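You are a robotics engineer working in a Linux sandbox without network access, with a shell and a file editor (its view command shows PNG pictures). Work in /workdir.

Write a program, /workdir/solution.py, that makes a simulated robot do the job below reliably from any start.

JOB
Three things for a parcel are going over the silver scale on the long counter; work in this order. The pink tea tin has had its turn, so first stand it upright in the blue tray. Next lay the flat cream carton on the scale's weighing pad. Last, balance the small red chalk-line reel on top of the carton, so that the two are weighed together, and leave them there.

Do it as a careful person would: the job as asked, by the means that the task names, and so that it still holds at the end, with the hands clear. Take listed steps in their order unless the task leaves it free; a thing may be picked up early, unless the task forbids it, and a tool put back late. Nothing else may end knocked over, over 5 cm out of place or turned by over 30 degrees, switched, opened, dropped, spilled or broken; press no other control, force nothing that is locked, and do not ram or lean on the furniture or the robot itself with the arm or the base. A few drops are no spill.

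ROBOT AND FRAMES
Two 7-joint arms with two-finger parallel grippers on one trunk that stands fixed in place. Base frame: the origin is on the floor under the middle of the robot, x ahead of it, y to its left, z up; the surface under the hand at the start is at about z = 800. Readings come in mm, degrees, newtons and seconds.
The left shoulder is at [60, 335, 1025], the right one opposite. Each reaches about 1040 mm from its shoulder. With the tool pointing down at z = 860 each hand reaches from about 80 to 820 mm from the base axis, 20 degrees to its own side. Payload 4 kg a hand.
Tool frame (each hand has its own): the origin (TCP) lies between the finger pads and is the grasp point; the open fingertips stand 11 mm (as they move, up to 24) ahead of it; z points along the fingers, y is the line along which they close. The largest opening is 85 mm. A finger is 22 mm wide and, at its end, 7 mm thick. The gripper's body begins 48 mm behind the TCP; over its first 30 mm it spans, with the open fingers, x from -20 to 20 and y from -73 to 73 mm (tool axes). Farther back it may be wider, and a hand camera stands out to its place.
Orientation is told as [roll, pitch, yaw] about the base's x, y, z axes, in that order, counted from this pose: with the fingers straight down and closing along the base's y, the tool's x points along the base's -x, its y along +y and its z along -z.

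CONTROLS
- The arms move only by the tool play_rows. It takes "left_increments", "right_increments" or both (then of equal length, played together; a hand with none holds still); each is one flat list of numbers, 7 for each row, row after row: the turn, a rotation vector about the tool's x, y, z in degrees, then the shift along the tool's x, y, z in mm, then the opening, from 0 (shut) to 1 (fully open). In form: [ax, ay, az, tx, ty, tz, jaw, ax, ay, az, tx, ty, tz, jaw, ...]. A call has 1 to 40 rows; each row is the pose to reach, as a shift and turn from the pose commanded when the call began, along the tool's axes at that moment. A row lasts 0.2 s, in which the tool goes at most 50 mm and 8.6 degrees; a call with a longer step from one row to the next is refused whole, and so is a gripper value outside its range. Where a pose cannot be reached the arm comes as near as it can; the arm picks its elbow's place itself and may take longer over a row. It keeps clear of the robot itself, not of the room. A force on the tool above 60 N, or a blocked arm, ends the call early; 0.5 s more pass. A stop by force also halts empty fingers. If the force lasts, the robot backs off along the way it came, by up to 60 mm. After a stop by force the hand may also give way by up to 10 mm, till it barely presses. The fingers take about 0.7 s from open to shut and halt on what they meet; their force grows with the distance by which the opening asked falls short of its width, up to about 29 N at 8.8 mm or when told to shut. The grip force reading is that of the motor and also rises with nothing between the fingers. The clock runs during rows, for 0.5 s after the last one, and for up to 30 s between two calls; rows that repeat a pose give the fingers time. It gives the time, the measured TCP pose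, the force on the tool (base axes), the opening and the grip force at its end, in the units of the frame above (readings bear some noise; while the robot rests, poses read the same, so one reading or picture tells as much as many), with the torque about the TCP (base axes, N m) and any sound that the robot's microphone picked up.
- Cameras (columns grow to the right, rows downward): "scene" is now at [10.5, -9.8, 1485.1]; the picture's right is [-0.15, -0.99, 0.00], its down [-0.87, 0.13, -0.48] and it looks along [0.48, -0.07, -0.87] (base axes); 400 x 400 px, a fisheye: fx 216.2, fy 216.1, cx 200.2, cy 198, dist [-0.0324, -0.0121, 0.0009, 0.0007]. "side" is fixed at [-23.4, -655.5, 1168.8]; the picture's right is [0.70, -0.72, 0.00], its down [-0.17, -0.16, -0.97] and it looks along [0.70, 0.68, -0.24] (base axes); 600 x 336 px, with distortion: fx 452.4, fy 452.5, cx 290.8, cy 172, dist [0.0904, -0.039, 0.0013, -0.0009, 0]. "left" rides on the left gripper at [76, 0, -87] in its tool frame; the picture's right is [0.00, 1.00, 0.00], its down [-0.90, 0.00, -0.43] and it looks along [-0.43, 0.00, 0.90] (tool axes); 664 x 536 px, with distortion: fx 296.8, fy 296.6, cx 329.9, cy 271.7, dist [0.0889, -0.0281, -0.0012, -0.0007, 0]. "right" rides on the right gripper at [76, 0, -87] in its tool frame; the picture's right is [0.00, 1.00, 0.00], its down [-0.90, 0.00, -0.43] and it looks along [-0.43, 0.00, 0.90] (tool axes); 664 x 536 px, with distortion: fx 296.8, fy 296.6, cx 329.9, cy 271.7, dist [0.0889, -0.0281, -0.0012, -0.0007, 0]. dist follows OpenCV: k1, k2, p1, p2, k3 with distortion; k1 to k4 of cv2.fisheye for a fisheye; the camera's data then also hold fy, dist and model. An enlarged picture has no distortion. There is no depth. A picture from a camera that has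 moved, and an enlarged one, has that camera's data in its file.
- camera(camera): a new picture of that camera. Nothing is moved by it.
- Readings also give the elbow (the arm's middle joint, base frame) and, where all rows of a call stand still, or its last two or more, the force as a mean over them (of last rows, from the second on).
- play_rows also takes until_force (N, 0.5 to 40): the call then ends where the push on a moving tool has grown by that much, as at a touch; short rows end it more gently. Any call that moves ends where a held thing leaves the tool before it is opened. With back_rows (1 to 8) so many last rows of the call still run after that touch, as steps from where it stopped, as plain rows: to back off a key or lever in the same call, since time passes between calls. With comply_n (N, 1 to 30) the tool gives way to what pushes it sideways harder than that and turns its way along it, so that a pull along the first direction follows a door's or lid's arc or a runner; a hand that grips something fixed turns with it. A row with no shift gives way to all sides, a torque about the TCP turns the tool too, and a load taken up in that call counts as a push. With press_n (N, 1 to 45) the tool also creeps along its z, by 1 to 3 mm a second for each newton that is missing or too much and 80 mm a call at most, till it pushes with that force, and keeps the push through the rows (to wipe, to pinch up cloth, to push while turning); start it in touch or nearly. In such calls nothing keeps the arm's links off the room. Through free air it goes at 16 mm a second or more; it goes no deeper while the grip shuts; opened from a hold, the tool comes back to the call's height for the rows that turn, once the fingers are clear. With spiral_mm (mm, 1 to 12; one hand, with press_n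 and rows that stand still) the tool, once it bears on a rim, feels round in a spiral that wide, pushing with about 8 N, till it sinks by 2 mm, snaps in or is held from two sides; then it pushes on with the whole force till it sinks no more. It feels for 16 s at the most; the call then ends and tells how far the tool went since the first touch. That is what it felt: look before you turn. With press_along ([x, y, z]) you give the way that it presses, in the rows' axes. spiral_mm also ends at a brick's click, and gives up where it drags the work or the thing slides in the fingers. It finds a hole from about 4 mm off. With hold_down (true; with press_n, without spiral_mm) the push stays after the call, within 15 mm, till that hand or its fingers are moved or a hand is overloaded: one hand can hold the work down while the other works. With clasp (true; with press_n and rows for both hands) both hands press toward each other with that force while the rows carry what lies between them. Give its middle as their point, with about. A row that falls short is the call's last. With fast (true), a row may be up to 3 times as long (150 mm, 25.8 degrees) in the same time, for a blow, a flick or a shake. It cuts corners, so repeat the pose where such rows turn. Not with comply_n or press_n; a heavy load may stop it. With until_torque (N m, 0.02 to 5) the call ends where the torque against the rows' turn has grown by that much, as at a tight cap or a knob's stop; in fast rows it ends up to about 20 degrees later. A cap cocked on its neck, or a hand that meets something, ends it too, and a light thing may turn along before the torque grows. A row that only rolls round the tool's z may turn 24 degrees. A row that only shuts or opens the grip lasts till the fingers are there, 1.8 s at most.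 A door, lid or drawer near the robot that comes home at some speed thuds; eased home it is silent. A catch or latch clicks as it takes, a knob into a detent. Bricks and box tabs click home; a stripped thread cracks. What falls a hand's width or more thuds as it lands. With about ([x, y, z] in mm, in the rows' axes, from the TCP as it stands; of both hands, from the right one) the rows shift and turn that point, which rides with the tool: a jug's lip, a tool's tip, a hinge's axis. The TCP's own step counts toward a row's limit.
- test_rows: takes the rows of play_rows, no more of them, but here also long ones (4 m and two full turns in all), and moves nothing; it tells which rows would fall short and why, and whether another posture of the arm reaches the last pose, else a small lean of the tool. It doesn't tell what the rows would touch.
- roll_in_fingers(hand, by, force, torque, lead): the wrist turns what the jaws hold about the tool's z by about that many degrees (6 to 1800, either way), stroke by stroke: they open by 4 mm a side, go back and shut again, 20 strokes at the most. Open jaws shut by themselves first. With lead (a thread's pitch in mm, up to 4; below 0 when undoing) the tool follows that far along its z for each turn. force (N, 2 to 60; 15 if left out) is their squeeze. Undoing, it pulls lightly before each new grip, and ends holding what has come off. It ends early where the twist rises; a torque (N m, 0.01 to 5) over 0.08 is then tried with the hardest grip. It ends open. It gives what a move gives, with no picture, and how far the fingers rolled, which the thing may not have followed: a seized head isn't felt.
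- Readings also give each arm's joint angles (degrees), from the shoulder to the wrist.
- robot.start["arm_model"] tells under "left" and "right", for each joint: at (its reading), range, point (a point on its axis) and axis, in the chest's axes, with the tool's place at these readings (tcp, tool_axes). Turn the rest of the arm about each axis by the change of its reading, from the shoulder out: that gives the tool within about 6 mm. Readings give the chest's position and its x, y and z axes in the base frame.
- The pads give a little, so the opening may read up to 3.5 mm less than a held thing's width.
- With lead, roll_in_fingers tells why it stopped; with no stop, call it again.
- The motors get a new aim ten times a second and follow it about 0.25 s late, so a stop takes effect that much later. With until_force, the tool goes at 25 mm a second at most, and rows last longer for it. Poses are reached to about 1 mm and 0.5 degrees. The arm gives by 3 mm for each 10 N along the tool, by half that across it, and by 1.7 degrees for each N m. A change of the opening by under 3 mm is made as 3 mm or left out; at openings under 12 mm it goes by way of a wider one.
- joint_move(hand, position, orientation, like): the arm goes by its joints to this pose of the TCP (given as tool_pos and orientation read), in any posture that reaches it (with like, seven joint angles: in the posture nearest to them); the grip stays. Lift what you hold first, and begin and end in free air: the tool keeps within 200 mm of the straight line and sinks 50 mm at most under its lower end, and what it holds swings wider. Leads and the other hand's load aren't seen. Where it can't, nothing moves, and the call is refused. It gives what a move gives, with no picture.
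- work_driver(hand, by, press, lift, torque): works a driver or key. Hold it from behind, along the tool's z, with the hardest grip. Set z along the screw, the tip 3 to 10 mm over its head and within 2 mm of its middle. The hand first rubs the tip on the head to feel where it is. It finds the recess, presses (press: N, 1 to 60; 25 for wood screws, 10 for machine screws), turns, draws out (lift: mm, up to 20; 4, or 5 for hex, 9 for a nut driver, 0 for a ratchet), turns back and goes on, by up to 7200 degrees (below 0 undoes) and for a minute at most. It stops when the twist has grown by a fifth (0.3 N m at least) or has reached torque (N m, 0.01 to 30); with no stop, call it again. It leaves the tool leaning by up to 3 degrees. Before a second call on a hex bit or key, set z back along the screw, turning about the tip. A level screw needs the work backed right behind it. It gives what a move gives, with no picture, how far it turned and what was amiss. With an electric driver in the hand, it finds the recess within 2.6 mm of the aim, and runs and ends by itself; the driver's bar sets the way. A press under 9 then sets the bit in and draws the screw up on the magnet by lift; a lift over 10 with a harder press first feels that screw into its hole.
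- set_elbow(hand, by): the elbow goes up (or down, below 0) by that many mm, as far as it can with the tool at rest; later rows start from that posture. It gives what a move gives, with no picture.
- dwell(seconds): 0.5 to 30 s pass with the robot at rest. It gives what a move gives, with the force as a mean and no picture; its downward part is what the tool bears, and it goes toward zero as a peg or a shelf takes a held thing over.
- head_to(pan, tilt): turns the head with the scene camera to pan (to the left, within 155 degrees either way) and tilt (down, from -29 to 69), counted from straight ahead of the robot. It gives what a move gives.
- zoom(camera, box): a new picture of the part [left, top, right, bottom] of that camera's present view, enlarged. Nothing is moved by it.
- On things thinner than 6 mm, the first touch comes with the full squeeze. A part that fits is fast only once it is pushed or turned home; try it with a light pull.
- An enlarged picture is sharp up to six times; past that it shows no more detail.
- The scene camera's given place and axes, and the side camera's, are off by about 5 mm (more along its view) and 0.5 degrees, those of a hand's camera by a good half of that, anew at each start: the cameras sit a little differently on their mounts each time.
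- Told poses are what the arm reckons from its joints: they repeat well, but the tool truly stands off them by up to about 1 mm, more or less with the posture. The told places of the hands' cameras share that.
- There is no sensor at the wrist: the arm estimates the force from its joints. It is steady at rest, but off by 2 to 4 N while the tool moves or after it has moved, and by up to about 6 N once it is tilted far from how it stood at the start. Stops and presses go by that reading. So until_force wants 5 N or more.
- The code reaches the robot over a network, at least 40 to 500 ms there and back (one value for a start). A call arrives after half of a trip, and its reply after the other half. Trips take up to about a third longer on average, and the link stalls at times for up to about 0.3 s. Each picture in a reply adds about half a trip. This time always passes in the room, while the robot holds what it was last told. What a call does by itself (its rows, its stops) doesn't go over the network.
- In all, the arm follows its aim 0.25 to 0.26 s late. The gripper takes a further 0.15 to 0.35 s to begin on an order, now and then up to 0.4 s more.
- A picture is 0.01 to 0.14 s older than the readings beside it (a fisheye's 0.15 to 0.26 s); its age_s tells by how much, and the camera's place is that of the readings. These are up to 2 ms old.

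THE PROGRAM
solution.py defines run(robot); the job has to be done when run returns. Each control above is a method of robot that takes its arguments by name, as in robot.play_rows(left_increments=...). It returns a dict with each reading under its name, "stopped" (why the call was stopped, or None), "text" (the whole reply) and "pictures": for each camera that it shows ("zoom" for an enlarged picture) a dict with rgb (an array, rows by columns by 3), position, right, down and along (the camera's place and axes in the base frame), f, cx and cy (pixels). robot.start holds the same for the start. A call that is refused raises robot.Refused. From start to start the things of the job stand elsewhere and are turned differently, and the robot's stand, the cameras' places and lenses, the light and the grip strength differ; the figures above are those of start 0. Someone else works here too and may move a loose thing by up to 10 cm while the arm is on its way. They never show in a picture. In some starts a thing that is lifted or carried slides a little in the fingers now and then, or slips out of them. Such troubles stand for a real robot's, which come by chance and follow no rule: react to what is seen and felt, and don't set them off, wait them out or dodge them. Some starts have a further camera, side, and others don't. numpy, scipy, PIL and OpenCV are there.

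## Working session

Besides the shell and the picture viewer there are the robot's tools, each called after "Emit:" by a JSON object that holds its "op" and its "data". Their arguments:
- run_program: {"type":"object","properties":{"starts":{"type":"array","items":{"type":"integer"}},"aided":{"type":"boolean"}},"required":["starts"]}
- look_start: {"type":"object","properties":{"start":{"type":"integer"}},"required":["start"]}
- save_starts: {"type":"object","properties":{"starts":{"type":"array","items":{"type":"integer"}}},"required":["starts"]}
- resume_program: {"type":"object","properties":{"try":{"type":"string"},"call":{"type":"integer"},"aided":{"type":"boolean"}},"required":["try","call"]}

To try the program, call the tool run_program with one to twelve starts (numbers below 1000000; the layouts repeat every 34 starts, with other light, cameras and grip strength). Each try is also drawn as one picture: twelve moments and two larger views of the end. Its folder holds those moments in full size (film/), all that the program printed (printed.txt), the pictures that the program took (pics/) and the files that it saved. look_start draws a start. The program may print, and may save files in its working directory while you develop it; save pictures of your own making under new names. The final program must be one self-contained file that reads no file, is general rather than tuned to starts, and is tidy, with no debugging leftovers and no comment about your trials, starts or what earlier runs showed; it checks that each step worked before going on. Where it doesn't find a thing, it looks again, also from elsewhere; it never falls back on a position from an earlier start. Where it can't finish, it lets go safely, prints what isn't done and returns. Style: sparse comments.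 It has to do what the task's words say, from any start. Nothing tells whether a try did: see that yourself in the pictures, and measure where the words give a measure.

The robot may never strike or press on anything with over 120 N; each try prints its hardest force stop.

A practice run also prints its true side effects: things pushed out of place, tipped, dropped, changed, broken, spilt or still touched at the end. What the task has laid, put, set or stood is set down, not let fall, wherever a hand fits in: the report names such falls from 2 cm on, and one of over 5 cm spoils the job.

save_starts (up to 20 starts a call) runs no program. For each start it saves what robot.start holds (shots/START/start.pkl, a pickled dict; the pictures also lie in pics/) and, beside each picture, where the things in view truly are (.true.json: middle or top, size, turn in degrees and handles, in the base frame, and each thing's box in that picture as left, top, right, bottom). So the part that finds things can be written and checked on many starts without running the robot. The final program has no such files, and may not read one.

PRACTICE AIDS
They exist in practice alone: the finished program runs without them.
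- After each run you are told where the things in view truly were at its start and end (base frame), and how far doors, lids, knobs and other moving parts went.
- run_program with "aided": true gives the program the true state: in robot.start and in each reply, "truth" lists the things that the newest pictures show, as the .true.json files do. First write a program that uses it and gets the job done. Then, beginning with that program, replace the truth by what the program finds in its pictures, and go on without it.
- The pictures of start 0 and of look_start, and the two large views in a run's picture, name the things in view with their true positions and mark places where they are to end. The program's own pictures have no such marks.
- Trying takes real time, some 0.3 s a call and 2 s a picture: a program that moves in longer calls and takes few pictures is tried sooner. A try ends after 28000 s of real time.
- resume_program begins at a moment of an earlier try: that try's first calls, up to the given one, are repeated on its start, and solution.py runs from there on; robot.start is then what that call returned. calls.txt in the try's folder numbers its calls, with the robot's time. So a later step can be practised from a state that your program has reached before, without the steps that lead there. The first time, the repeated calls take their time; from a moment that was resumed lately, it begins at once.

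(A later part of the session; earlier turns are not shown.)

```bash
cd /workdir && sed -n 400,1000p src/main.py; cat src/hook.py
```

```text
    level = detect(view, kinds, least=0.2)
    if level is None:
        return None
    free = fit(view, level, FREE)
    lowest = free.points[:, 2].min()
    plausible = free.tilt < 40 and COUNTER - 6 < lowest < CARTON_TOP + 6
    propped = max(free.thing.size) * np.sin(np.radians(free.tilt)) > 15
    if plausible and free.quality >= level.quality + (0 if propped else 0.06):
        return best_of([free], 0.7)
    return best_of([level], 0.7)


def in_hand(view, guesses):
    """A held thing can slide in the fingers and pivot about the line along which they close."""
    freedom = (np.eye(3), [view.tool[1][:, 1]])
    return best_of((fit(view, guess, freedom, (12, 12, 8, 5, 3, 2)) for guess in guesses), 0.45)


def stays_put(view, seen):
    """Whether a thing, even if mostly hidden now, is still where it was seen."""
    now = fit(view, seen)
    silhouette = view.silhouette(seen.points)
    beyond = cv2.distanceTransform(1 - silhouette.astype(np.uint8), cv2.DIST_L2, 5)
    stray = (view.match(seen.thing.colour) > 0.5) & (beyond > 5) & (beyond < 50)
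    return now.support > 0.25 and not now.moved_from(seen) and stray.sum() < 0.008 * silhouette.sum()


def pad_of(view, scale):
    """The weighing pad's middle, or None if the display does not show at either end of the scale."""
    top = at_height(scale.centre, PAD)
    for end in (scale.axes[:, 0], -scale.axes[:, 0]):
        display = grid(top + DISPLAY_FROM_MIDDLE * end, scale.axes, (10, 28), 2)
        if view.share(view.match(display_green), display) > 0.7:
            return top - PAD_FROM_MIDDLE * end
    return None


def free_spot(view, tray, yaw):
    """The place on the tray's floor where the tin, turned by yaw, has the most room, and that room."""
    step = 2.0
    floor = grid(at_height(tray.centre, TRAY_FLOOR + 6), tray.axes, np.array(TRAY.size[:2]) / 2 - 5, step)
    taken = (view.sample(view.match(blue), view.project(floor)) <= 0).astype(np.uint8)
    taken = cv2.morphologyEx(taken, cv2.MORPH_OPEN, np.ones((4, 4), np.uint8))
    taken[[0, -1]] = taken[:, [0, -1]] = 1
    room = cv2.distanceTransform(1 - taken, cv2.DIST_L2, 5) * step
    offsets = grid(np.zeros(3), tray.axes, (TIN_WIDTH, TIN_WIDTH), step) @ turn("z", yaw)
    footprint = (np.abs(offsets).max(-1) <= TIN_WIDTH / 2) & (np.linalg.norm(offsets, axis=-1) <= 0.65 * TIN_WIDTH)
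    room = cv2.erode(room, footprint.astype(np.uint8))
    off_middle = np.linalg.norm((floor - tray.centre)[..., :2], axis=-1)
    cell = np.unravel_index((np.minimum(room, 20) - 0.1 * off_middle).argmax(), room.shape)
    return at_height(floor[cell], TRAY_FLOOR), room[cell]


# ---------------------------------------------------------------- arms

class Arm:
    """One arm. Its tool always closes along a level line, so yaw and lean tell its attitude."""

    def __init__(self, robot, side, readings):
        self.robot, self.side, self.readings = robot, side, readings
        model = robot.start["arm_model"][side]
        shoulder, elbow, wrist = np.array(model["point"])[[1, 3, 5]]
        self.shoulder = shoulder + robot.start["chest position"]
        self.span = np.linalg.norm(elbow - shoulder) + np.linalg.norm(wrist - elbow)
        self.hand_length = np.linalg.norm(model["tcp"] - wrist)
        self.opening = FULL_OPENING
        self.camera_error = np.zeros(3)
        self.wood = None
        self.aimed_yaw = 0.0
        self.held_width = None

    @property
    def position(self):
        return np.array(self.readings[self.side + "_tool_pos"], float)

    @property
    def tool(self):
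        return self.position, turn("xyz", self.readings[self.side + "_orientation"]) @ TOOL_DOWN

    @property
    def yaw(self):
        closing = self.tool[1][:, 1]
        return self.aimed_yaw + wrap(np.degrees(np.arctan2(-closing[0], closing[1])) - self.aimed_yaw)

    @property
    def lean(self):
        fingers = self.tool[1][:, 2]
        return np.degrees(np.arctan2(fingers @ ahead(self.yaw), -fingers[2]))

    @property
    def width(self):
        return self.readings[self.side + "_gripper_width"]

    @property
    def holding(self):
        return self.held_width is not None and self.opening + 1.5 < self.width < self.held_width + 4

    def slack(self, position, yaw, lean):
        """How much farther the arm could stretch at this pose."""
        wrist = position - self.hand_length * attitude(yaw, lean)[:, 2]
        return self.span - np.linalg.norm(wrist - self.shoulder)

    def slack_between(self, start, end):
        return min(self.slack(pose[:3], *pose[3:]) for pose in np.linspace(start, end, 9)[1:])

    def drawn_in(self, position, attitudes):
        position = np.array(position, float)
        while min(self.slack(position, *a) for a in attitudes) < 25 and apart(position, self.shoulder) > 300:
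            position[:2] += 0.02 * (self.shoulder - position)[:2]
        return position

    def can_turn_to(self, position, yaw):
        """Whether the last joint stays well inside its range."""
        x, y = (position - self.shoulder)[:2]
        return -290 <= yaw - np.degrees(np.arctan2(y, x)) <= -22

    def play(self, rows, **options):
        reply = self.robot.play_rows(**{self.side + "_increments": [float(v) for v in np.ravel(rows)]}, **options)
        self.readings.update(reply)
        return reply["stopped"]

    def move(self, position, yaw=None, lean=None, step=30.0, touch=None):
        """A straight move. With touch (N) it ends early at a contact, and then returns True."""
        start = np.array([*self.position, self.yaw, self.lean])
        goal = np.array([*position, start[3] if yaw is None else yaw, start[4] if lean is None else lean])
        count = max(np.linalg.norm((goal - start)[:3]) / step, np.abs(goal - start)[3:].sum() / 5, 1)
        legs = int(np.ceil(count / 32))
        shares = np.linspace(0, 1, int(np.ceil(count / legs)) + 1)[1:]
        if touch is None:
            shares = shares ** 2 * (3 - 2 * shares)
        for leg in range(legs):
            origin, axes = self.tool
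            path = start + np.outer((leg + shares) / legs, goal - start)
            rows = [[*Rotation.from_matrix(axes.T @ attitude(*pose[3:])).as_rotvec(degrees=True),
                     *(pose[:3] - origin) @ axes, self.opening / FULL_OPENING] for pose in path]
            self.aimed_yaw = path[len(path) // 2, 3]
            stopped = self.play(rows, **({} if touch is None else {"until_force": touch}))
            if self.held_width is not None and not self.holding:
                raise Setback("it slipped out of the fingers")
            if stopped and touch is not None:
                return True
            if stopped:
                raise Setback(stopped)
            if np.linalg.norm(self.position - path[-1, :3]) > 8 or abs(self.yaw - path[-1, 3]) > 5:
                raise Setback("the arm fell short of its aim")
        return False

    def move_near(self, position, yaw, lean=0.0):
        """A free move to this pose, drawn in toward the shoulder as far as the reach demands."""
        goal = self.drawn_in(position, [(yaw, lean)])
        if self.slack_between((*self.position, self.yaw, self.lean), (*goal, yaw, lean)) < 10:
            turning_place = self.drawn_in(goal, np.linspace((self.yaw, self.lean), (yaw, lean), 12))
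            self.move(turning_place)
            self.move(turning_place, yaw, lean)
        self.move(goal, yaw, lean)

    def rise(self, height=TRAVEL):
        if self.position[2] < height - 10:
            self.move(self.position + min(50.0, height - self.position[2]) * UP, step=15)
        if self.position[2] < height - 10:
            self.move_near(at_height(self.position, height), self.yaw, self.lean)

    def lower_to_touch(self, depth):
        """Goes down till something bears. A stop counts only if it comes again at the same height."""
        end = self.position - depth * UP
        height = None
        while self.move(end, step=2.0, touch=5):
            if height is not None and height - self.position[2] < 2.5:
                return True
            height = self.position[2]
        return False

    def set_jaws(self, opening):
        self.opening = min(opening, FULL_OPENING)
        self.play([[0, 0, 0, 0, 0, 0, self.opening / FULL_OPENING]] * 2)

    def grip(self, width, squeeze):
        self.set_jaws(width - squeeze)
        self.held_width = width
        if not self.holding:
            raise Setback("the fingers did not close on it")

    def release(self):
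        self.held_width = None
        self.set_jaws(self.width + 16)

    def take_posture(self, pose):
        """Goes to a pose with the elbow up and the joints away from their limits."""
        try:
            reply = self.robot.joint_move(hand=self.side, position=[float(v) for v in pose[:3]],
                                          orientation=[0.0, float(pose[4]), float(pose[3])], like=ELBOW_UP)
            self.readings.update(reply)
            self.aimed_yaw = pose[3]
        except self.robot.Refused:
            self.move(pose[:3], *pose[3:])

    def look(self):
        picture = self.robot.camera(camera=self.side)["pictures"][self.side]
        view = View(picture, self.tool, self.width, self.camera_error, self.wood)
        self.wood = view.wood
        return view

    def calibrate(self):
        """Corrects the camera's told place by where it sees the open fingers."""
        view = self.look()
        view.clear = view.framed
        position, axes = self.tool
        seen = fit(view, Sighting(finger_pads(self.width), position, axes), (np.eye(3), []), (8, 6, 4, 2, 1.5))
        error = self.camera_error + (position - seen.centre) @ axes
        if seen.support < 0.4 or np.linalg.norm(error) > 14:
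            return False
        self.camera_error = error
        return True


# ---------------------------------------------------------------- the job

@dataclass
class Grasp:
    yaw: float
    lean: float
    width: float
    margin: float
    along: float
    put_yaw: float

    def position(self, seen):
        """The TCP that has the fingertips just above the thing's underside."""
        fingers = attitude(self.yaw, self.lean)[:, 2]
        tip = seen.centre + self.along * seen.axes[:, 0] + 7 * at_height(fingers, 0)
        tip[2] += 2.5 + 6 * abs(np.sin(np.radians(self.lean))) - seen.thing.size[2] / 2
        return tip - fingertip(self.width) * fingers


class Job:
    def __init__(self, robot):
        readings = dict(robot.start)
        self.arm = Arm(robot, "right", readings)
        self.watcher = Arm(robot, "left", readings)
        self.last_seen = {}

    def note(self, seen):
        if seen is not None:
            self.last_seen[seen.thing.name] = seen
        return seen

    def prepare(self):
        arm = self.arm
        self.visit(self.watcher, VIEWPOINTS["left"][0])
        arm.take_posture(VIEWPOINTS["right"][0])
        arm.set_jaws(FULL_OPENING)
        for pose in VIEWPOINTS["right"][1:3]:
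            if arm.calibrate():
                break
            self.visit(arm, pose)

    def visit(self, arm, pose):
        try:
            arm.move_near(pose[:3], *pose[3:])
        except Setback:
            pass    # a picture from short of the viewpoint serves as well

    def search(self, arm, kinds):
        """Looks from where the hand is, then from each viewpoint in turn."""
        for pose in [None] + VIEWPOINTS[arm.side]:
            if pose is not None:
                arm.rise()
                self.visit(arm, pose)
            view = arm.look()
            seen = self.note(detect(view, kinds))
            if seen is not None:
                return view, seen
        raise Setback(f"the {kinds[0].name} is nowhere to be seen")

    def look_down_on(self, point, height=TRAVEL):
        arm = self.arm
        arm.rise()
        yaw = arm.yaw if arm.can_turn_to(point, arm.yaw) else -90.0
        target = at_height(point, height)
        lean = max((0.0, 15.0, -15.0), key=lambda a: min(arm.slack(target, yaw, a), 30))
        arm.move_near(target, yaw, lean)
        return arm.look()

    def inspect(self, kinds):
        """Finds a small thing and measures it from right above."""
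        seen = self.last_seen.get(kinds[0].name)
        for _ in range(4):
            if seen is None:
                _, seen = self.search(self.arm, kinds)
            view = self.look_down_on(seen.centre)
            aim, seen = seen, self.note(measure(view, kinds) or detect(view, kinds))
            if seen is not None and seen.quality >= 0.7 and apart(seen.centre, aim.centre) < 50:
                return view, seen
        raise Setback(f"the {kinds[0].name} cannot be made out")

    # The tin

    def find_tray(self, yaw):
        """The tray and a free spot in it, seen from above by the watching hand."""
        _, tray = self.search(self.watcher, [TRAY])
        self.visit(self.watcher, (410, np.clip(tray.centre[1] + 30, 280, 520), 1140, 10, 0))
        view, tray = self.search(self.watcher, [TRAY])
        spot, room = free_spot(view, tray, yaw)
        if room < 5:
            raise Setback("the tray shows no room for the tin")
        return tray, spot

    def see_lid(self, expected):
        view = self.arm.look()
        lid = best_of([fit(view, expected, UPRIGHT)], 0.7) or detect(view, [LID], 0.7)
        if lid is None:
            raise Setback("the tin is not where it stood")
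        return self.note(fit(view, lid, UPRIGHT, (4, 3)))

    def tin_grasp(self, lid):
        yaw = -90 + wrap(lid.yaw, 90)
        return lid.centre + (TIN_GRIP_HEIGHT - LID_ABOVE_FOOT) * UP - TIN_GRIP_SHORT * ahead(yaw), yaw

    def take_tin(self, lid):
        arm = self.arm
        arm.set_jaws(FULL_OPENING)
        grasp, yaw = self.tin_grasp(lid)
        arm.rise(grasp[2] + 110)
        arm.move(grasp - 100 * ahead(yaw) + 110 * UP, yaw, TIN_LEAN)
        lid = self.see_lid(lid)
        for _ in range(6):
            grasp, yaw = self.tin_grasp(lid)
            arm.move(grasp - TIN_STANDOFF * ahead(yaw), yaw, TIN_LEAN, step=20)
            before, lid = lid, self.see_lid(lid)
            if np.linalg.norm(lid.centre - before.centre) < 2 and not lid.moved_from(before):
                break
        else:
            raise Setback("the tin does not stand still")
        grasp, yaw = self.tin_grasp(lid)
        if arm.move(grasp, yaw, TIN_LEAN, step=5, touch=10):
            raise Setback("the fingers met something beside the tin")
        between = in_hand(arm.look(), [lid])
        if between is None or apart(between.centre, lid.centre) > 8:
            raise Setback("the tin is not between the fingers")
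        arm.grip(TIN_WIDTH, 12)
        return between

    def held_lid(self, expected):
        """The lid as it now sits in the hand: a tin that slides comes to hang by its lid, tilted."""
        view = self.arm.look()
        position, axes = view.tool
        hanging = Sighting(LID, position + axes @ (21, 0, 13), axes @ turn("y", 90))
        lid = in_hand(view, [expected, hanging])
        if lid is None:
            raise Setback("the tin is not seen in the hand")
        return lid

    def carry_tin(self, lid, foot, yaw):
        """Brings the tin's foot to this point, as upright as the wrist can hold it."""
        arm = self.arm
        lean = min(86.0, arm.lean + np.degrees(np.arcsin(lid.axes[:, 2] @ ahead(arm.yaw))))
        before = arm.tool
        turned = lid.carried(before, (np.zeros(3), attitude(yaw, lean)))
        position = foot - (turned.centre - LID_ABOVE_FOOT * turned.axes[:, 2])
        position[2] += TIN_WIDTH / 2 * np.sin(np.radians(turned.tilt))
        arm.move(position, yaw, lean, step=20)
        return self.held_lid(lid.carried(before, arm.tool))

    def stand_tin_in_tray(self):
        arm = self.arm
        _, lid = self.search(arm, [LID])
        self.find_tray(lid.yaw)
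        lid = self.take_tin(lid)
        clear = TRAY_RIM + 40   # room for the tin to sag in the fingers on its way over the rim
        lid = self.carry_tin(lid, at_height(lid.centre, clear), arm.yaw)
        waiting, waiting_yaw = at_height(lid.centre, clear), arm.yaw
        for _ in range(3):
            tray, spot = self.find_tray(waiting_yaw)
            yaw = next((waiting_yaw + by for by in (0, -10, 10, -20, 20, -30, -40)
                        if arm.slack(spot + 120 * UP, waiting_yaw + by, 86) > 35), None)
            if yaw is None:
                raise Setback("the tray is out of reach")
            lid = self.carry_tin(lid, at_height(spot, clear), yaw)
            if stays_put(self.watcher.look(), tray):
                break
            lid = self.carry_tin(lid, waiting, waiting_yaw)
        else:
            raise Setback("the tray does not stay in its place")
        lid = self.carry_tin(lid, spot + 35 * UP, yaw)
        lid = self.carry_tin(lid, spot + 22 * UP, yaw)
        if not arm.lower_to_touch(45):
            raise Setback("the tin found no floor")
        arm.release()
        self.back_off()
        lid = self.see_lid(Sighting(LID, spot + LID_ABOVE_FOOT * UP, turn("z", yaw)))
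        standing = fit(arm.look(), lid, FREE, (5, 3, 2))
        arm.rise(TRAVEL + 40)
        inside = np.abs(tray.local(lid.centre)[:2]) < np.array(TRAY.size[:2]) / 2 - TIN_WIDTH / 2
        if standing.tilt > 5 or abs(lid.centre[2] - LID_ABOVE_FOOT - TRAY_FLOOR) > 7 or not inside.all():
            raise Setback("the tin does not stand upright on the tray's floor")
        self.visit(self.watcher, PARKED)
        arm.move(VIEWPOINTS["right"][2][:3], -90, 15)
        arm.take_posture(VIEWPOINTS["right"][0])

    def back_off(self):
        """Draws the open fingers away from the tin, first dipping them clear of its overhanging lid."""
        arm = self.arm
        arm.move(arm.position - 9 * UP, step=3, touch=8)
        arm.move(arm.position - TIN_STANDOFF * ahead(arm.yaw), step=12)

    # The carton and the reel

    def find_pad(self):
        """The scale and the middle of its pad."""
        for height in (TRAVEL + 50, TRAVEL + 90, TRAVEL + 20):
            _, scale = self.search(self.arm, [SCALE])
            view = self.look_down_on(scale.centre, height)
            scale = self.note(detect(view, [SCALE], 0.7))
            pad = scale and pad_of(view, scale)
            if pad is not None:
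                return scale, pad
        raise Setback("the scale's pad cannot be made out")

    def plan_grasp(self, view, seen, goal, goal_yaw):
        """The grasp with the most room about it that the arm reaches both here and at the goal."""
        arm, size = self.arm, seen.thing.size
        around = cv2.dilate(view.silhouette(seen.points).astype(np.uint8), np.ones((9, 9), np.uint8)) == 0
        clutter = view.match(not_wood if seen.underside < PAD - 4 else cream_or_red) * around
        tin = self.last_seen[LID.name].centre
        shifts = (0.0, 25.0, -25.0) if size[0] > 100 else (0.0,)
        options = []
        for quarters, along, margin in product(range(-5, 3), shifts, (8.0, 5.0)):
            yaw, width = wrap(seen.yaw, 180) + 90 * quarters, size[1 - quarters % 2]
            if width + 2 * margin > FULL_OPENING or not arm.can_turn_to(seen.centre, yaw):
                continue
            axes, middle = turn("z", yaw), at_height(seen.centre + along * seen.axes[:, 0], seen.underside + 12)
            side = (width / 2 + margin + 5) * axes[:, 1]
            crowding = 8 * sum(view.share(clutter, grid(middle + way * side, axes, (12, 6), 2)) for way in (1, -1))
            crowding += 1.5 * view.share(clutter, grid(middle + 80 * ahead(yaw), axes, (24, 45), 4))
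            crowding += 1.0 * view.share(clutter, grid(middle, axes, (20, 75), 4))
            for lean, put_quarters in product((0.0, 8.0, -8.0, 16.0, -16.0, 24.0, -24.0), range(-4, 2)):
                grasp = Grasp(yaw, lean, width, margin, along, wrap(goal_yaw, 180) + 90 * put_quarters)
                camera = goal + attitude(grasp.put_yaw, lean) @ (76, 0, -100)
                if not arm.can_turn_to(goal, grasp.put_yaw) or apart(camera, tin) < 85:
                    continue
                lifted, over_goal = grasp.position(seen) + 70 * UP, goal + 60 * UP
                slack = min(arm.slack(lifted, yaw, lean),
                            arm.slack_between((*lifted, yaw, lean), (*over_goal, grasp.put_yaw, lean)))
                if slack < 10:
                    continue
                cost = crowding + abs(lean) / 20 + abs(along) / 30 + (8 - margin) / 10 + max(0, 35 - slack) / 15
                cost += 0.4 * (quarters % 2) + 0.7 * ((quarters + put_quarters) % 2) + abs(grasp.put_yaw - yaw) / 400
                options.append((cost, grasp))
        if not options:
            raise Setback(f"the {seen.thing.name} lies out of reach")
        return min(options, key=lambda option: option[0])[1]

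    def close_in(self, seen, grasp):
        """Goes down in stages with a look at each. Returns the thing between the fingers, or None if it moved."""
        arm = self.arm
        height = np.ptp(seen.points[:, 2])
        freedom = LEVEL if seen.tilt < 1 else UPRIGHT
        arm.set_jaws(grasp.width + 2 * grasp.margin)
        arm.move_near(at_height(grasp.position(seen), TRAVEL), grasp.yaw, grasp.lean)
        for above in (height + 40, height + 5, 0):
            target = grasp.position(seen) + above * UP
            if arm.move(target, grasp.yaw, grasp.lean, *((20, None) if above > height + 5 else (4, 8))):
                if arm.position[2] - grasp.position(seen)[2] > seen.thing.size[2] - 12:
                    return None
                arm.move(arm.position + 2 * UP)
            now = best_of([fit(arm.look(), seen, freedom)], 0.45)
            if now is None or now.moved_from(seen):
                return None
            if above:
                grasp.yaw += wrap(now.yaw - seen.yaw)
                seen = self.note(now)
        return now

    def pick_up(self, kinds, squeeze, goal, goal_yaw):
        for _ in range(6):
            view, seen = self.inspect(kinds)
            grasp = self.plan_grasp(view, seen, goal, goal_yaw)
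            between = self.close_in(seen, grasp)
            if between is not None:
                self.arm.grip(grasp.width, squeeze)
                return between, grasp
        raise Setback(f"the {kinds[0].name} keeps getting away from the fingers")

    def carry(self, held, position, yaw):
        """Moves the hand and looks at how the held thing sits afterwards."""
        arm = self.arm
        before = arm.tool
        arm.move(position, yaw, step=20)
        view = arm.look()
        held = in_hand(view, [held.carried(before, arm.tool)])
        if held is None:
            raise Setback("it is not seen in the hand")
        return view, self.note(held)

    def put_on(self, held, grasp, base, goal):
        """Carries the held thing low to a goal on the sighted base, and sets it down by touch."""
        arm = self.arm
        level = goal[2] + 25

        def lift():
            return (level - held.points[:, 2].min()) * UP

        _, held = self.carry(held, arm.position + lift(), grasp.yaw)
        yaw = grasp.put_yaw
        for _ in range(4):
            offset = turn("z", yaw - arm.yaw) @ (held.centre - arm.position)
            view, held = self.carry(held, at_height(goal - offset, arm.position[2]) + lift(), yaw)
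            view.clear &= ~view.silhouette(held.points)
            now = fit(view, base, LEVEL, (10, 6, 4, 3))
            if now.support < 0.5 or now.visible < 0.15 or apart(now.centre, base.centre) > 10:
                raise Setback(f"the {base.thing.name} is no longer where it was")
            if apart(held.centre, goal) < 4:
                break
        if not arm.lower_to_touch(45):
            raise Setback(f"the {held.thing.name} found nothing to rest on")
        arm.release()
        arm.rise()

    def on_pad(self, carton, pad):
        return abs(carton.underside - PAD) < 6 and carton.tilt < 6 and apart(carton.centre, pad) < 20

    def lay_carton_on_pad(self):
        scale, pad = self.find_pad()
        held, grasp = self.pick_up(CARTON_BARE_OR_LOADED, 5, pad, scale.yaw + 90)
        self.put_on(held, grasp, scale, pad)
        _, carton = self.inspect(CARTON_BARE_OR_LOADED)
        if not self.on_pad(carton, pad):
            raise Setback("the carton does not lie flat on the pad")

    def balance_reel_on_carton(self):
        _, pad = self.find_pad()
        _, carton = self.inspect(CARTON_BARE_OR_LOADED)
        if not self.on_pad(carton, pad):
            self.persist(self.lay_carton_on_pad)
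            _, carton = self.inspect(CARTON_BARE_OR_LOADED)
        top = at_height(carton.centre, CARTON_TOP)
        held, grasp = self.pick_up(REEL_ANY_WAY_UP, 10, top, carton.yaw)
        self.put_on(held, grasp, carton, top)
        _, reel = self.inspect(REEL_ANY_WAY_UP)
        _, carton = self.inspect(CARTON_BARE_OR_LOADED)
        if not self.on_pad(carton, pad) or apart(reel.centre, carton.centre) > 12 or reel.underside < PAD + 9:
            raise Setback("the reel does not rest on the carton")

    # Recovery

    def let_go(self):
        """Sets down whatever is still held, and draws the hand clear."""
        arm = self.arm
        try:
            if arm.holding:
                arm.lower_to_touch(arm.position[2] - COUNTER - 15)
        except Setback:
            pass
        if arm.held_width is not None:
            arm.held_width, width = None, arm.held_width
            arm.set_jaws(width + 16)
        try:
            if arm.lean > 45 and arm.position[2] < TRAVEL + 20:
                self.back_off()
            arm.rise(TRAVEL + 40)
        except Setback:
            pass

    def persist(self, step, tries=10):
        for _ in range(tries):
            try:
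                return step()
            except Setback as setback:
                reason = setback
                print(f"{step.__name__.replace('_', ' ')}: {reason}")
                self.let_go()
        raise Unfinished(reason)


def run(robot):
    job = Job(robot)
    steps = [job.prepare, job.stand_tin_in_tray, job.lay_carton_on_pad, job.balance_reel_on_carton]
    try:
        while steps:
            job.persist(steps[0])
            steps.pop(0)
        job.visit(job.arm, (420, -200, 1070, -90, 0))
        print("Done: the tin stands in the tray, and the reel rests on the carton on the scale's pad.")
    except (Unfinished, robot.Refused) as reason:
        job.let_go()
        print(f"Stopped ({reason}). Not done: " + ", ".join(s.__name__.replace("_", " ") for s in steps))


# ======== development hook
import pickle as _pickle, sys as _sys, traceback as _tb
_LOG = []; _SHOTS = []; _T = {}
def _log(*a): _LOG.append(' '.join(str(x) for x in a))
def _stack(): return '<'.join(f.name for f in _tb.extract_stack()[:-2][::-1][:4] if not f.name.startswith('_'))
_look = Arm.look
def _look2(self):
    rep = self.robot.camera(camera=self.side); pic = rep['pictures'][self.side]
    for t in rep.get('truth') or []:
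        o = _T.get(t['name'])
        if o and t['name'] in ('tea tin','parts tray','small carton','chalk line reel','parts scale') and np.linalg.norm(np.array(o['centre'])-t['centre']) > 2.5: _log('      truth', t['name'], t['centre'], t['yaw'], t['tilt'])
        _T[t['name']] = t
    p = dict(pic); p['rgb'] = cv2.imencode('.png', pic['rgb'])[1]
    _SHOTS.append(dict(tag=_stack(), cam=self.side, pic=p, truth=dict(_T), pose=self.tool, width=self.width, err=self.camera_error.copy()))
    _log('  look', len(_SHOTS)-1, self.side, _stack())
    v = View(pic, self.tool, self.width, self.camera_error, self.wood); self.wood = v.wood; return v
Arm.look = _look2
_play = Arm.play
def _play2(self, rows, **o):
    st = _play(self, rows, **o); r = self.readings; s = self.side
    _log('%.1f' % r['clock'], s, self.position, round(self.yaw), round(self.lean), 'w', self.width, r[s+'_grasp_force'], 'F', r[s+'_ft_force'], [round(x) for x in r[s+'_joint angles']], (st or '')[:70], _stack())
    return st
Arm.play = _play2
def _show(s): return 'None' if s is None else '%s%s %s yaw %.1f tilt %.1f sup %.2f vis %.2f fill %.2f' % (s.thing.name, '' if s.thing.name != 'reel' else s.thing.size, s.centre.round(1), s.yaw, s.tilt, s.support, s.visible, s.fill)
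def _wrapf(name):
    f = globals()[name]
    def g(*a, **k):
        r = f(*a, **k)
        if name != 'fit' or _tb.extract_stack()[-2].name not in ('resting', '<genexpr>'): _log('    ', name, _show(r) if r is None or isinstance(r, Sighting) else r)
        return r
    globals()[name] = g
for _n in ('fit', 'detect', 'measure', 'in_hand', 'pad_of', 'free_spot'): _wrapf(_n)
_plan = Job.plan_grasp
def _plan2(self, *a):
    g = _plan(self, *a); _log('    ', g); return g
Job.plan_grasp = _plan2
_print = print
def print(*a): _log('#####', *a); _print(*a)
_run = run
def run(robot):
    try: _run(robot)
    finally:
        open('log.txt', 'w').write('\n'.join(_LOG)+'\n'); _pickle.dump(_SHOTS, open('shots.pkl', 'wb'))
```

```bash
cd /workdir && cat src/main.py src/hook.py > solution.py && python3 -c "import ast;ast.parse(open('solution.py').read())" && echo ok
```

```text
ok
```

Emit:
{"op": "run_program", "data": {"starts": [24,25,29,31,32,33,2,3], "aided": true}}

```text
start 24: the program ran to its end; ended at 181 s after 101 calls; force stops 0; side effects: none; picture: runs/009_start24/film.png
truly, at the start (base frame, mm): tea tin middle [548.0, 60.0, 874.0], turned -90.0 degrees; parts tray middle [530.0, 280.0, 820.0], turned 0.0 degrees; small carton middle [769.0, -248.0, 809.0], turned -46.0 degrees; parts scale pan top [548.0, 60.0, 818.0], turned -90.0 degrees; chalk line reel middle [448.0, -247.0, 813.0], turned 84.0 degrees; lid middle [548.0, 60.0, 925.0], turned -90.0 degrees; concealed hinge middle [447.0, 249.0, 810.0], turned -2.0 degrees; concealed hinge arm middle [494.0, 248.0, 811.0], turned to -0.0 degrees (shut 0.0, open 100.0); disc sander switch middle [476.0, -470.0, 871.0], slid to 0.0 (shut 0.0, open 12.0); parts scale tare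 button middle [444.0, 5.0, 819.0], slid to -0.0 (shut 0.0, open 2.0); parts scale middle [530.0, 60.0, 809.0], turned -90.0 degrees; disc sander middle [473.0, -464.0, 856.0], turned -58.0 degrees
truly, at the end (base frame, mm): tea tin middle [585.0, 277.0, 860.0], turned -90.0 degrees; parts tray middle [530.0, 280.0, 820.0], turned 0.0 degrees; small carton middle [547.0, 62.0, 827.0], turned -90.0 degrees; parts scale pan top [548.0, 60.0, 818.0], turned -90.0 degrees; chalk line reel middle [547.0, 62.0, 849.0], turned 90.0 degrees; parts scale tare button middle [444.0, 5.0, 819.0], slid to -0.0 (shut 0.0, open 2.0); disc sander switch middle [476.0, -470.0, 871.0], slid to 0.0 (shut 0.0, open 12.0); disc sander middle [473.0, -464.0, 856.0], turned -58.0 degrees; lid middle [585.0, 277.0, 911.0], turned -90.0 degrees; parts scale middle [530.0, 60.0, 809.0], turned -90.0 degrees; wad of brown packing middle [620.0, 700.0, 870.0], turned -90.0 degrees; concealed hinge middle [447.0, 249.0, 810.0], turned -2.0 degrees; concealed hinge arm middle [494.0, 248.0, 811.0], turned to -0.0 degrees (shut 0.0, open 100.0)
truly, parts that move: concealed hinge arm turns from 0 (shut) to 100 (open) degrees: -0 at the start, -0 to -0 on the way, -0 at the end; disc sander switch slides from 0 (shut) to 12 (open) mm: 0 at the start, 0 to 0 on the way, 0 at the end; parts scale tare button slides from 0 (shut) to 2 (open) mm: -0 at the start, -0 to -0 on the way, -0 at the end; right middle base cupboard door turns from 0 (shut) to 100 (open) degrees: 0 at the start, 0 to 0 on the way, 0 at the end
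Done: the tin stands in the tray, and the reel rests on the carton on the scale's pad.

start 25: the program ran to its end; ended at 168 s after 103 calls; force stops 0; side effects: none; picture: runs/009_start25/film.png
truly, at the start (base frame, mm): tea tin middle [448.0, 135.0, 874.0], turned -90.0 degrees; parts tray middle [430.0, 355.0, 820.0], turned 0.0 degrees; small carton middle [636.0, -204.0, 809.0], turned -20.0 degrees; parts scale pan top [448.0, 135.0, 818.0], turned -90.0 degrees; chalk line reel middle [419.0, -162.0, 813.0], turned -30.0 degrees; lid middle [448.0, 135.0, 925.0], turned -90.0 degrees; parts scale middle [430.0, 135.0, 809.0], turned -90.0 degrees; parts scale tare button middle [344.0, 80.0, 819.0], slid to -0.0 (shut 0.0, open 2.0); concealed hinge arm middle [394.0, 323.0, 811.0], turned to -0.0 degrees (shut 0.0, open 100.0); concealed hinge middle [347.0, 324.0, 810.0], turned -2.0 degrees; disc sander switch middle [376.0, -420.0, 871.0], slid to 0.0 (shut 0.0, open 12.0); disc sander middle [373.0, -414.0, 856.0], turned -58.0 degrees; rubbing stone middle [672.0, 390.0, 810.0], turned -35.0 degrees; yellow bowl middle [660.0, -100.0, 1516.0], turned -90.0 degrees
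truly, at the end (base frame, mm): tea tin middle [476.0, 371.0, 860.0], turned -90.0 degrees; parts tray middle [430.0, 355.0, 820.0], turned 0.0 degrees; small carton middle [448.0, 136.0, 827.0], turned -90.0 degrees; parts scale pan top [448.0, 135.0, 818.0], turned -90.0 degrees; chalk line reel middle [447.0, 135.0, 849.0], turned -90.0 degrees; lid middle [476.0, 371.0, 911.0], turned -90.0 degrees; disc sander switch middle [376.0, -420.0, 871.0], slid to 0.0 (shut 0.0, open 12.0); disc sander middle [373.0, -414.0, 856.0], turned -58.0 degrees; concealed hinge arm middle [394.0, 323.0, 811.0], turned to -0.0 degrees (shut 0.0, open 100.0); concealed hinge middle [347.0, 324.0, 810.0], turned -2.0 degrees; parts scale tare button middle [344.0, 80.0, 819.0], slid to -0.0 (shut 0.0, open 2.0); wad of brown packing middle [520.0, 750.0, 870.0], turned -90.0 degrees; parts scale middle [430.0, 135.0, 809.0], turned -90.0 degrees; rubbing stone middle [672.0, 390.0, 810.0], turned -35.0 degrees
truly, parts that move: parts scale tare button slides from 0 (shut) to 2 (open) mm: -0 at the start, -0 to -0 on the way, -0 at the end; concealed hinge arm turns from 0 (shut) to 100 (open) degrees: -0 at the start, -0 to -0 on the way, -0 at the end; disc sander switch slides from 0 (shut) to 12 (open) mm: 0 at the start, 0 to 0 on the way, 0 at the end; right middle base cupboard door turns from 0 (shut) to 100 (open) degrees: 0 at the start, 0 to 0 on the way, 0 at the end
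Done: the tin stands in the tray, and the reel rests on the carton on the scale's pad.

start 29: the program ran to its end; ended at 187 s after 142 calls; force stops 0; side effects: none; picture: runs/009_start29/film.png
truly, at the start (base frame, mm): tea tin middle [498.0, 79.0, 874.0], turned -90.0 degrees; parts tray middle [480.0, 299.0, 820.0], turned 0.0 degrees; small carton middle [406.0, -199.0, 809.0], turned -1.0 degrees; parts scale pan top [498.0, 79.0, 818.0], turned -90.0 degrees; chalk line reel middle [528.0, -255.0, 813.0], turned 122.0 degrees; lid middle [498.0, 79.0, 925.0], turned -90.0 degrees; concealed hinge arm middle [444.0, 267.0, 811.0], turned to -0.0 degrees (shut 0.0, open 100.0); concealed hinge middle [397.0, 268.0, 810.0], turned -2.0 degrees; parts scale middle [480.0, 79.0, 809.0], turned -90.0 degrees; parts scale tare button middle [394.0, 24.0, 819.0], slid to -0.0 (shut 0.0, open 2.0); disc sander switch middle [426.0, -520.0, 871.0], slid to 0.0 (shut 0.0, open 12.0); rubbing stone middle [722.0, 334.0, 810.0], turned -35.0 degrees; disc sander middle [423.0, -514.0, 856.0], turned -58.0 degrees
truly, at the end (base frame, mm): tea tin middle [535.0, 316.0, 860.0], turned -90.0 degrees; parts tray middle [480.0, 299.0, 820.0], turned 0.0 degrees; small carton middle [500.0, 81.0, 827.0], turned 90.0 degrees; parts scale pan top [498.0, 79.0, 818.0], turned -90.0 degrees; chalk line reel middle [500.0, 78.0, 849.0], turned 90.0 degrees; lid middle [535.0, 316.0, 911.0], turned -90.0 degrees; parts scale tare button middle [394.0, 24.0, 819.0], slid to -0.0 (shut 0.0, open 2.0); wad of brown packing middle [570.0, 650.0, 870.0], turned -90.0 degrees; disc sander switch middle [426.0, -520.0, 871.0], slid to 0.0 (shut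 0.0, open 12.0); parts scale middle [480.0, 79.0, 809.0], turned -90.0 degrees; disc sander middle [423.0, -514.0, 856.0], turned -58.0 degrees; concealed hinge middle [397.0, 268.0, 810.0], turned -2.0 degrees; concealed hinge arm middle [444.0, 267.0, 811.0], turned to -0.0 degrees (shut 0.0, open 100.0)
truly, parts that move: concealed hinge arm turns from 0 (shut) to 100 (open) degrees: -0 at the start, -0 to -0 on the way, -0 at the end; parts scale tare button slides from 0 (shut) to 2 (open) mm: -0 at the start, -0 to -0 on the way, -0 at the end; disc sander switch slides from 0 (shut) to 12 (open) mm: 0 at the start, 0 to 0 on the way, 0 at the end; right middle base cupboard door turns from 0 (shut) to 100 (open) degrees: 0 at the start, 0 to 0 on the way, 0 at the end
lay carton on pad: it slipped out of the fingers
Done: the tin stands in the tray, and the reel rests on the carton on the scale's pad.

start 31: the program ran to its end; ended at 126 s after 101 calls; force stops 0; side effects: none; picture: runs/009_start31/film.png
truly, at the start (base frame, mm): tea tin middle [548.0, 61.0, 874.0], turned -90.0 degrees; parts tray middle [511.0, 259.0, 820.0], turned -177.0 degrees; small carton middle [616.0, -144.0, 809.0], turned -76.0 degrees; parts scale pan top [548.0, 61.0, 818.0], turned -90.0 degrees; chalk line reel middle [531.0, -248.0, 813.0], turned -79.0 degrees; lid middle [548.0, 61.0, 925.0], turned -90.0 degrees; parts scale middle [530.0, 61.0, 809.0], turned -90.0 degrees; parts scale tare button middle [444.0, 6.0, 819.0], slid to -0.0 (shut 0.0, open 2.0); concealed hinge arm middle [545.0, 293.0, 811.0], turned to -0.0 degrees (shut 0.0, open 100.0); concealed hinge middle [592.0, 295.0, 810.0], turned -178.0 degrees; disc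 sander switch middle [476.0, -470.0, 871.0], slid to 0.0 (shut 0.0, open 12.0); disc sander middle [473.0, -464.0, 856.0], turned -58.0 degrees
truly, at the end (base frame, mm): tea tin middle [471.0, 244.0, 860.0], turned -89.0 degrees; parts tray middle [511.0, 259.0, 820.0], turned -177.0 degrees; small carton middle [551.0, 64.0, 827.0], turned -90.0 degrees; parts scale pan top [548.0, 61.0, 818.0], turned -90.0 degrees; chalk line reel middle [553.0, 63.0, 849.0], turned -90.0 degrees; parts scale tare button middle [444.0, 6.0, 819.0], slid to -0.0 (shut 0.0, open 2.0); disc sander switch middle [476.0, -470.0, 871.0], slid to 0.0 (shut 0.0, open 12.0); lid middle [471.0, 244.0, 911.0], turned -89.0 degrees; disc sander middle [473.0, -464.0, 856.0], turned -58.0 degrees; parts scale middle [530.0, 61.0, 809.0], turned -90.0 degrees; wad of brown packing middle [620.0, 700.0, 870.0], turned -90.0 degrees; concealed hinge arm middle [545.0, 293.0, 811.0], turned to -0.0 degrees (shut 0.0, open 100.0); concealed hinge middle [592.0, 295.0, 810.0], turned -178.0 degrees
truly, parts that move: parts scale tare button slides from 0 (shut) to 2 (open) mm: -0 at the start, -0 to -0 on the way, -0 at the end; concealed hinge arm turns from 0 (shut) to 100 (open) degrees: -0 at the start, -0 to -0 on the way, -0 at the end; disc sander switch slides from 0 (shut) to 12 (open) mm: 0 at the start, 0 to 0 on the way, 0 at the end; right middle base cupboard door turns from 0 (shut) to 100 (open) degrees: 0 at the start, 0 to 0 on the way, 0 at the end
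Done: the tin stands in the tray, and the reel rests on the carton on the scale's pad.

start 32: the program ran to its end; ended at 136 s after 99 calls; force stops 0; side effects: none; picture: runs/009_start32/film.png
truly, at the start (base frame, mm): tea tin middle [548.0, 107.0, 874.0], turned -90.0 degrees; parts tray middle [530.0, 327.0, 820.0], turned 0.0 degrees; small carton middle [601.0, -224.0, 809.0], turned 129.0 degrees; chalk line reel middle [624.0, -85.0, 813.0], turned 102.0 degrees; lid middle [548.0, 107.0, 925.0], turned -90.0 degrees; concealed hinge arm middle [494.0, 295.0, 811.0], turned to -0.0 degrees (shut 0.0, open 100.0); concealed hinge middle [447.0, 296.0, 810.0], turned -2.0 degrees; parts scale middle [530.0, 107.0, 809.0], turned -90.0 degrees; parts scale tare button middle [444.0, 52.0, 819.0], slid to -0.0 (shut 0.0, open 2.0); disc sander switch middle [476.0, -470.0, 871.0], slid to 0.0 (shut 0.0, open 12.0); rubbing stone middle [772.0, 362.0, 810.0], turned -35.0 degrees; disc sander middle [473.0, -464.0, 856.0], turned -58.0 degrees
truly, at the end (base frame, mm): tea tin middle [580.0, 336.0, 860.0], turned -90.0 degrees; parts tray middle [530.0, 327.0, 820.0], turned 0.0 degrees; small carton middle [548.0, 110.0, 827.0], turned 91.0 degrees; parts scale pan top [548.0, 107.0, 818.0], turned -90.0 degrees; chalk line reel middle [548.0, 109.0, 849.0], turned 91.0 degrees; lid middle [580.0, 336.0, 911.0], turned -90.0 degrees; disc sander switch middle [476.0, -470.0, 871.0], slid to 0.0 (shut 0.0, open 12.0); disc sander middle [473.0, -464.0, 856.0], turned -58.0 degrees; parts scale tare button middle [444.0, 52.0, 819.0], slid to -0.0 (shut 0.0, open 2.0); concealed hinge middle [447.0, 296.0, 810.0], turned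 -2.0 degrees; concealed hinge arm middle [494.0, 295.0, 811.0], turned to -0.0 degrees (shut 0.0, open 100.0); wad of brown packing middle [620.0, 700.0, 870.0], turned -90.0 degrees; parts scale middle [530.0, 107.0, 809.0], turned -90.0 degrees
truly, parts that move: concealed hinge arm turns from 0 (shut) to 100 (open) degrees: -0 at the start, -0 to -0 on the way, -0 at the end; parts scale tare button slides from 0 (shut) to 2 (open) mm: -0 at the start, -0 to -0 on the way, -0 at the end; disc sander switch slides from 0 (shut) to 12 (open) mm: 0 at the start, 0 to 0 on the way, 0 at the end
Done: the tin stands in the tray, and the reel rests on the carton on the scale's pad.

start 33: the program ran to its end; ended at 148 s after 101 calls; force stops 0; side effects: none; picture: runs/009_start33/film.png
truly, at the start (base frame, mm): tea tin middle [498.0, 149.0, 874.0], turned -90.0 degrees; parts tray middle [480.0, 369.0, 820.0], turned 0.0 degrees; small carton middle [575.0, -139.0, 809.0], turned 33.0 degrees; parts scale pan top [498.0, 149.0, 818.0], turned -90.0 degrees; chalk line reel middle [459.0, -158.0, 813.0], turned -105.0 degrees; lid middle [498.0, 149.0, 925.0], turned -90.0 degrees; concealed hinge middle [397.0, 338.0, 810.0], turned -2.0 degrees; concealed hinge arm middle [444.0, 337.0, 811.0], turned to -0.0 degrees (shut 0.0, open 100.0); parts scale middle [480.0, 149.0, 809.0], turned -90.0 degrees; parts scale tare button middle [394.0, 94.0, 819.0], slid to -0.0 (shut 0.0, open 2.0); disc sander switch middle [426.0, -470.0, 871.0], slid to 0.0 (shut 0.0, open 12.0); disc sander middle [423.0, -464.0, 856.0], turned -58.0 degrees
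truly, at the end (base frame, mm): tea tin middle [536.0, 385.0, 860.0], turned -89.0 degrees; parts tray middle [480.0, 369.0, 820.0], turned 0.0 degrees; small carton middle [498.0, 151.0, 827.0], turned 91.0 degrees; parts scale pan top [498.0, 149.0, 818.0], turned -90.0 degrees; chalk line reel middle [498.0, 150.0, 849.0], turned -90.0 degrees; lid middle [536.0, 385.0, 911.0], turned -89.0 degrees; disc sander switch middle [426.0, -470.0, 871.0], slid to 0.0 (shut 0.0, open 12.0); disc sander middle [423.0, -464.0, 856.0], turned -58.0 degrees; concealed hinge middle [397.0, 338.0, 810.0], turned -2.0 degrees; concealed hinge arm middle [444.0, 337.0, 811.0], turned to -0.0 degrees (shut 0.0, open 100.0); wad of brown packing middle [570.0, 700.0, 870.0], turned -90.0 degrees; parts scale tare button middle [394.0, 94.0, 819.0], slid to -0.0 (shut 0.0, open 2.0); parts scale middle [480.0, 149.0, 809.0], turned -90.0 degrees
truly, parts that move: concealed hinge arm turns from 0 (shut) to 100 (open) degrees: -0 at the start, -0 to -0 on the way, -0 at the end; parts scale tare button slides from 0 (shut) to 2 (open) mm: -0 at the start, -0 to -0 on the way, -0 at the end; disc sander switch slides from 0 (shut) to 12 (open) mm: 0 at the start, 0 to 0 on the way, 0 at the end
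Done: the tin stands in the tray, and the reel rests on the carton on the scale's pad.

start 2: the program ran to its end; ended at 171 s after 104 calls; force stops 0; side effects: none; picture: runs/009_start2/film.png
truly, at the start (base frame, mm): tea tin middle [459.0, -50.0, 874.0], turned -90.0 degrees; parts tray middle [480.0, 237.0, 820.0], turned 82.0 degrees; small carton middle [543.0, -245.0, 809.0], turned 122.0 degrees; parts scale pan top [459.0, -50.0, 818.0], turned -90.0 degrees; chalk line reel middle [380.0, -246.0, 813.0], turned 135.0 degrees; lid middle [459.0, -50.0, 925.0], turned -90.0 degrees; parts scale tare button middle [355.0, -105.0, 819.0], slid to -0.0 (shut 0.0, open 2.0); parts scale middle [441.0, -50.0, 809.0], turned -90.0 degrees; concealed hinge middle [499.0, 151.0, 810.0], turned 81.0 degrees; disc sander switch middle [426.0, -520.0, 871.0], slid to 0.0 (shut 0.0, open 12.0); concealed hinge arm middle [507.0, 197.0, 811.0], turned to -0.0 degrees (shut 0.0, open 100.0); disc sander middle [423.0, -514.0, 856.0], turned -58.0 degrees
truly, at the end (base frame, mm): tea tin middle [470.0, 285.0, 860.0], turned -89.0 degrees; parts tray middle [480.0, 237.0, 820.0], turned 82.0 degrees; small carton middle [461.0, -50.0, 827.0], turned 90.0 degrees; parts scale pan top [459.0, -50.0, 818.0], turned -90.0 degrees; chalk line reel middle [461.0, -51.0, 849.0], turned -90.0 degrees; parts scale tare button middle [355.0, -105.0, 819.0], slid to -0.0 (shut 0.0, open 2.0); parts scale middle [441.0, -50.0, 809.0], turned -90.0 degrees; lid middle [470.0, 285.0, 911.0], turned -89.0 degrees; wad of brown packing middle [570.0, 650.0, 870.0], turned -90.0 degrees; disc sander switch middle [426.0, -520.0, 871.0], slid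 to 0.0 (shut 0.0, open 12.0); disc sander middle [423.0, -514.0, 856.0], turned -58.0 degrees; concealed hinge middle [499.0, 151.0, 810.0], turned 81.0 degrees
truly, parts that move: parts scale tare button slides from 0 (shut) to 2 (open) mm: -0 at the start, -0 to -0 on the way, -0 at the end; disc sander switch slides from 0 (shut) to 12 (open) mm: 0 at the start, 0 to 0 on the way, 0 at the end; concealed hinge arm turns from 0 (shut) to 100 (open) degrees: -0 at the start, -0 to -0 on the way, -0 at the end; right middle base cupboard door turns from 0 (shut) to 100 (open) degrees: 0 at the start, 0 to 0 on the way, 0 at the end
Done: the tin stands in the tray, and the reel rests on the carton on the scale's pad.

start 3: the program ran to its end; ended at 126 s after 99 calls; force stops 0; side effects: none; picture: runs/009_start3/film.png
truly, at the start (base frame, mm): tea tin middle [448.0, 89.0, 874.0], turned -90.0 degrees; parts tray middle [411.0, 289.0, 820.0], turned 173.0 degrees; small carton middle [502.0, -83.0, 809.0], turned -146.0 degrees; chalk line reel middle [500.0, -202.0, 813.0], turned -96.0 degrees; lid middle [448.0, 89.0, 925.0], turned -90.0 degrees; concealed hinge arm middle [450.0, 316.0, 811.0], turned to -0.0 degrees (shut 0.0, open 100.0); concealed hinge middle [497.0, 309.0, 810.0], turned 171.0 degrees; parts scale middle [430.0, 89.0, 809.0], turned -90.0 degrees; parts scale tare button middle [344.0, 34.0, 819.0], slid to -0.0 (shut 0.0, open 2.0); disc sander switch middle [376.0, -470.0, 871.0], slid to 0.0 (shut 0.0, open 12.0)
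truly, at the end (base frame, mm): tea tin middle [368.0, 286.0, 860.0], turned -90.0 degrees; parts tray middle [411.0, 289.0, 820.0], turned 173.0 degrees; small carton middle [448.0, 89.0, 827.0], turned -89.0 degrees; parts scale pan top [448.0, 89.0, 818.0], turned -90.0 degrees; chalk line reel middle [449.0, 87.0, 849.0], turned -89.0 degrees; lid middle [368.0, 286.0, 911.0], turned -90.0 degrees; disc sander switch middle [376.0, -470.0, 871.0], slid to 0.0 (shut 0.0, open 12.0); disc sander middle [373.0, -464.0, 856.0], turned -58.0 degrees; wad of brown packing middle [520.0, 700.0, 870.0], turned -90.0 degrees; concealed hinge arm middle [450.0, 316.0, 811.0], turned to -0.0 degrees (shut 0.0, open 100.0); parts scale middle [430.0, 89.0, 809.0], turned -90.0 degrees; concealed hinge middle [497.0, 309.0, 810.0], turned 171.0 degrees
truly, parts that move: concealed hinge arm turns from 0 (shut) to 100 (open) degrees: -0 at the start, -0 to -0 on the way, -0 at the end; parts scale tare button slides from 0 (shut) to 2 (open) mm: -0 at the start, -0 to -0 on the way, -0 at the end; disc sander switch slides from 0 (shut) to 12 (open) mm: 0 at the start, 0 to 0 on the way, 0 at the end
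Done: the tin stands in the tray, and the reel rests on the carton on the scale's pad.
```

```bash
cd /workdir && cat st.py; cat lg.sh; grep -h "#####" runs/00[5-9]_*/log.txt | sort | uniq -c | sort -rn; ls runs | wc -l; python3 st.py 'runs/009_*' | head -60
```

```text
import sys,glob,re
for d in sorted(glob.glob(sys.argv[1]),key=lambda d:int(d.split('start')[1])):
    L=open(d+'/log.txt').read().split('\n'); z=None; o={'tea tin':[], 'carton':[], 'reel':[]}; tray=[]
    for l in L:
        m=re.match(r'[\d.]+ right \[([^\]]*)\] (-?\d+) (-?\d+)',l)
        if m: z=float(m.group(1).split()[2]); lean=m.group(3)
        m=re.match(r'\s+in_hand (tea tin|carton|reel)(\(.*\))? \[([^\]]*)\] yaw \S+ tilt (\S+) sup (\S+) vis (\S+) fill (\S+)',l)
        if m: o[m.group(1)].append('%.0f/%.0f%s'%(float(m.group(3).split()[2])-z,float(m.group(4)),'' if float(m.group(5))>0.75 else '(%s)'%m.group(5)))
        if 'in_hand None' in l: o['reel'].append('NONE')
    print(d.split('start')[1],'| tin',*o['tea tin'],'| carton',*o['carton'],'| reel',*o['reel'])
sed -E 's/\[[-0-9, ]+\] +(stopped[^<]{0,60})?/ \1/; s/<persist.*//; s/np.float64//g; s/([0-9]\.[0-9])[0-9]+/\1/g' | cut -c1-${1:-170}
     38 ##### Done: the tin stands in the tray, and the reel rests on the carton on the scale's pad.
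     14 ##### balance reel on carton: the reel does not rest on the carton
      5 ##### stand tin in tray: the tray does not stay in its place
      5 ##### lay carton on pad: the carton is nowhere to be seen
      5 ##### lay carton on pad: the arm fell short of its aim
      5 ##### lay carton on pad: it slipped out of the fingers
      4 ##### lay carton on pad: the carton keeps getting away from the fingers
      4 ##### balance reel on carton: the fingers did not close on it
      4 ##### balance reel on carton: it slipped out of the fingers
      3 ##### balance reel on carton: the reel keeps getting away from the fingers
      1 ##### lay carton on pad: it is not seen in the hand
      1 ##### Stopped (the tray does not stay in its place). Not done: stand tin in tray, lay carton on pad, balance reel on carton
      1 ##### Stopped (the reel does not rest on the carton). Not done: balance reel on carton
      1 ##### Stopped (the fingers did not close on it). Not done: balance reel on carton
      1 ##### Stopped (the carton keeps getting away from the fingers). Not done: lay carton on pad, balance reel on carton
      1 ##### Stopped (the carton is nowhere to be seen). Not done: balance reel on carton
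      1 ##### Stopped (the arm fell short of its aim). Not done: lay carton on pad, balance reel on carton
57
2 | tin 35/1 34/0 34/0 34/0 35/0 | carton -16/1(0.69) -15/1(0.68) | reel -12/2 -10/6
3 | tin 35/1 35/0 35/1 34/0 35/0 | carton -14/1 -14/1 | reel -11/4(0.75) -12/6
24 | tin 34/3 33/1 34/1 34/0 33/0 | carton -16/0 -27/2 | reel -12/2 -11/5
25 | tin 35/1 34/1 35/0 35/0 35/0 | carton -15/0 -15/0(0.73) | reel -11/5 -12/4
29 | tin 36/1 35/0 30/0 31/0 31/0 | carton -15/0 -15/1 -16/1 | reel -12/2 -12/6
31 | tin 35/1 34/0 35/0 35/0 35/0 | carton -14/0 -15/0(0.65) | reel -11/2 -10/7
32 | tin 34/1 34/0 35/0 34/0 35/0 | carton -20/0 -23/0(0.75) | reel -11/4 -12/5
33 | tin 34/2 34/1 30/0 29/0 29/0 | carton -16/0 -17/0(0.60) | reel -13/1(0.67) -12/6
```

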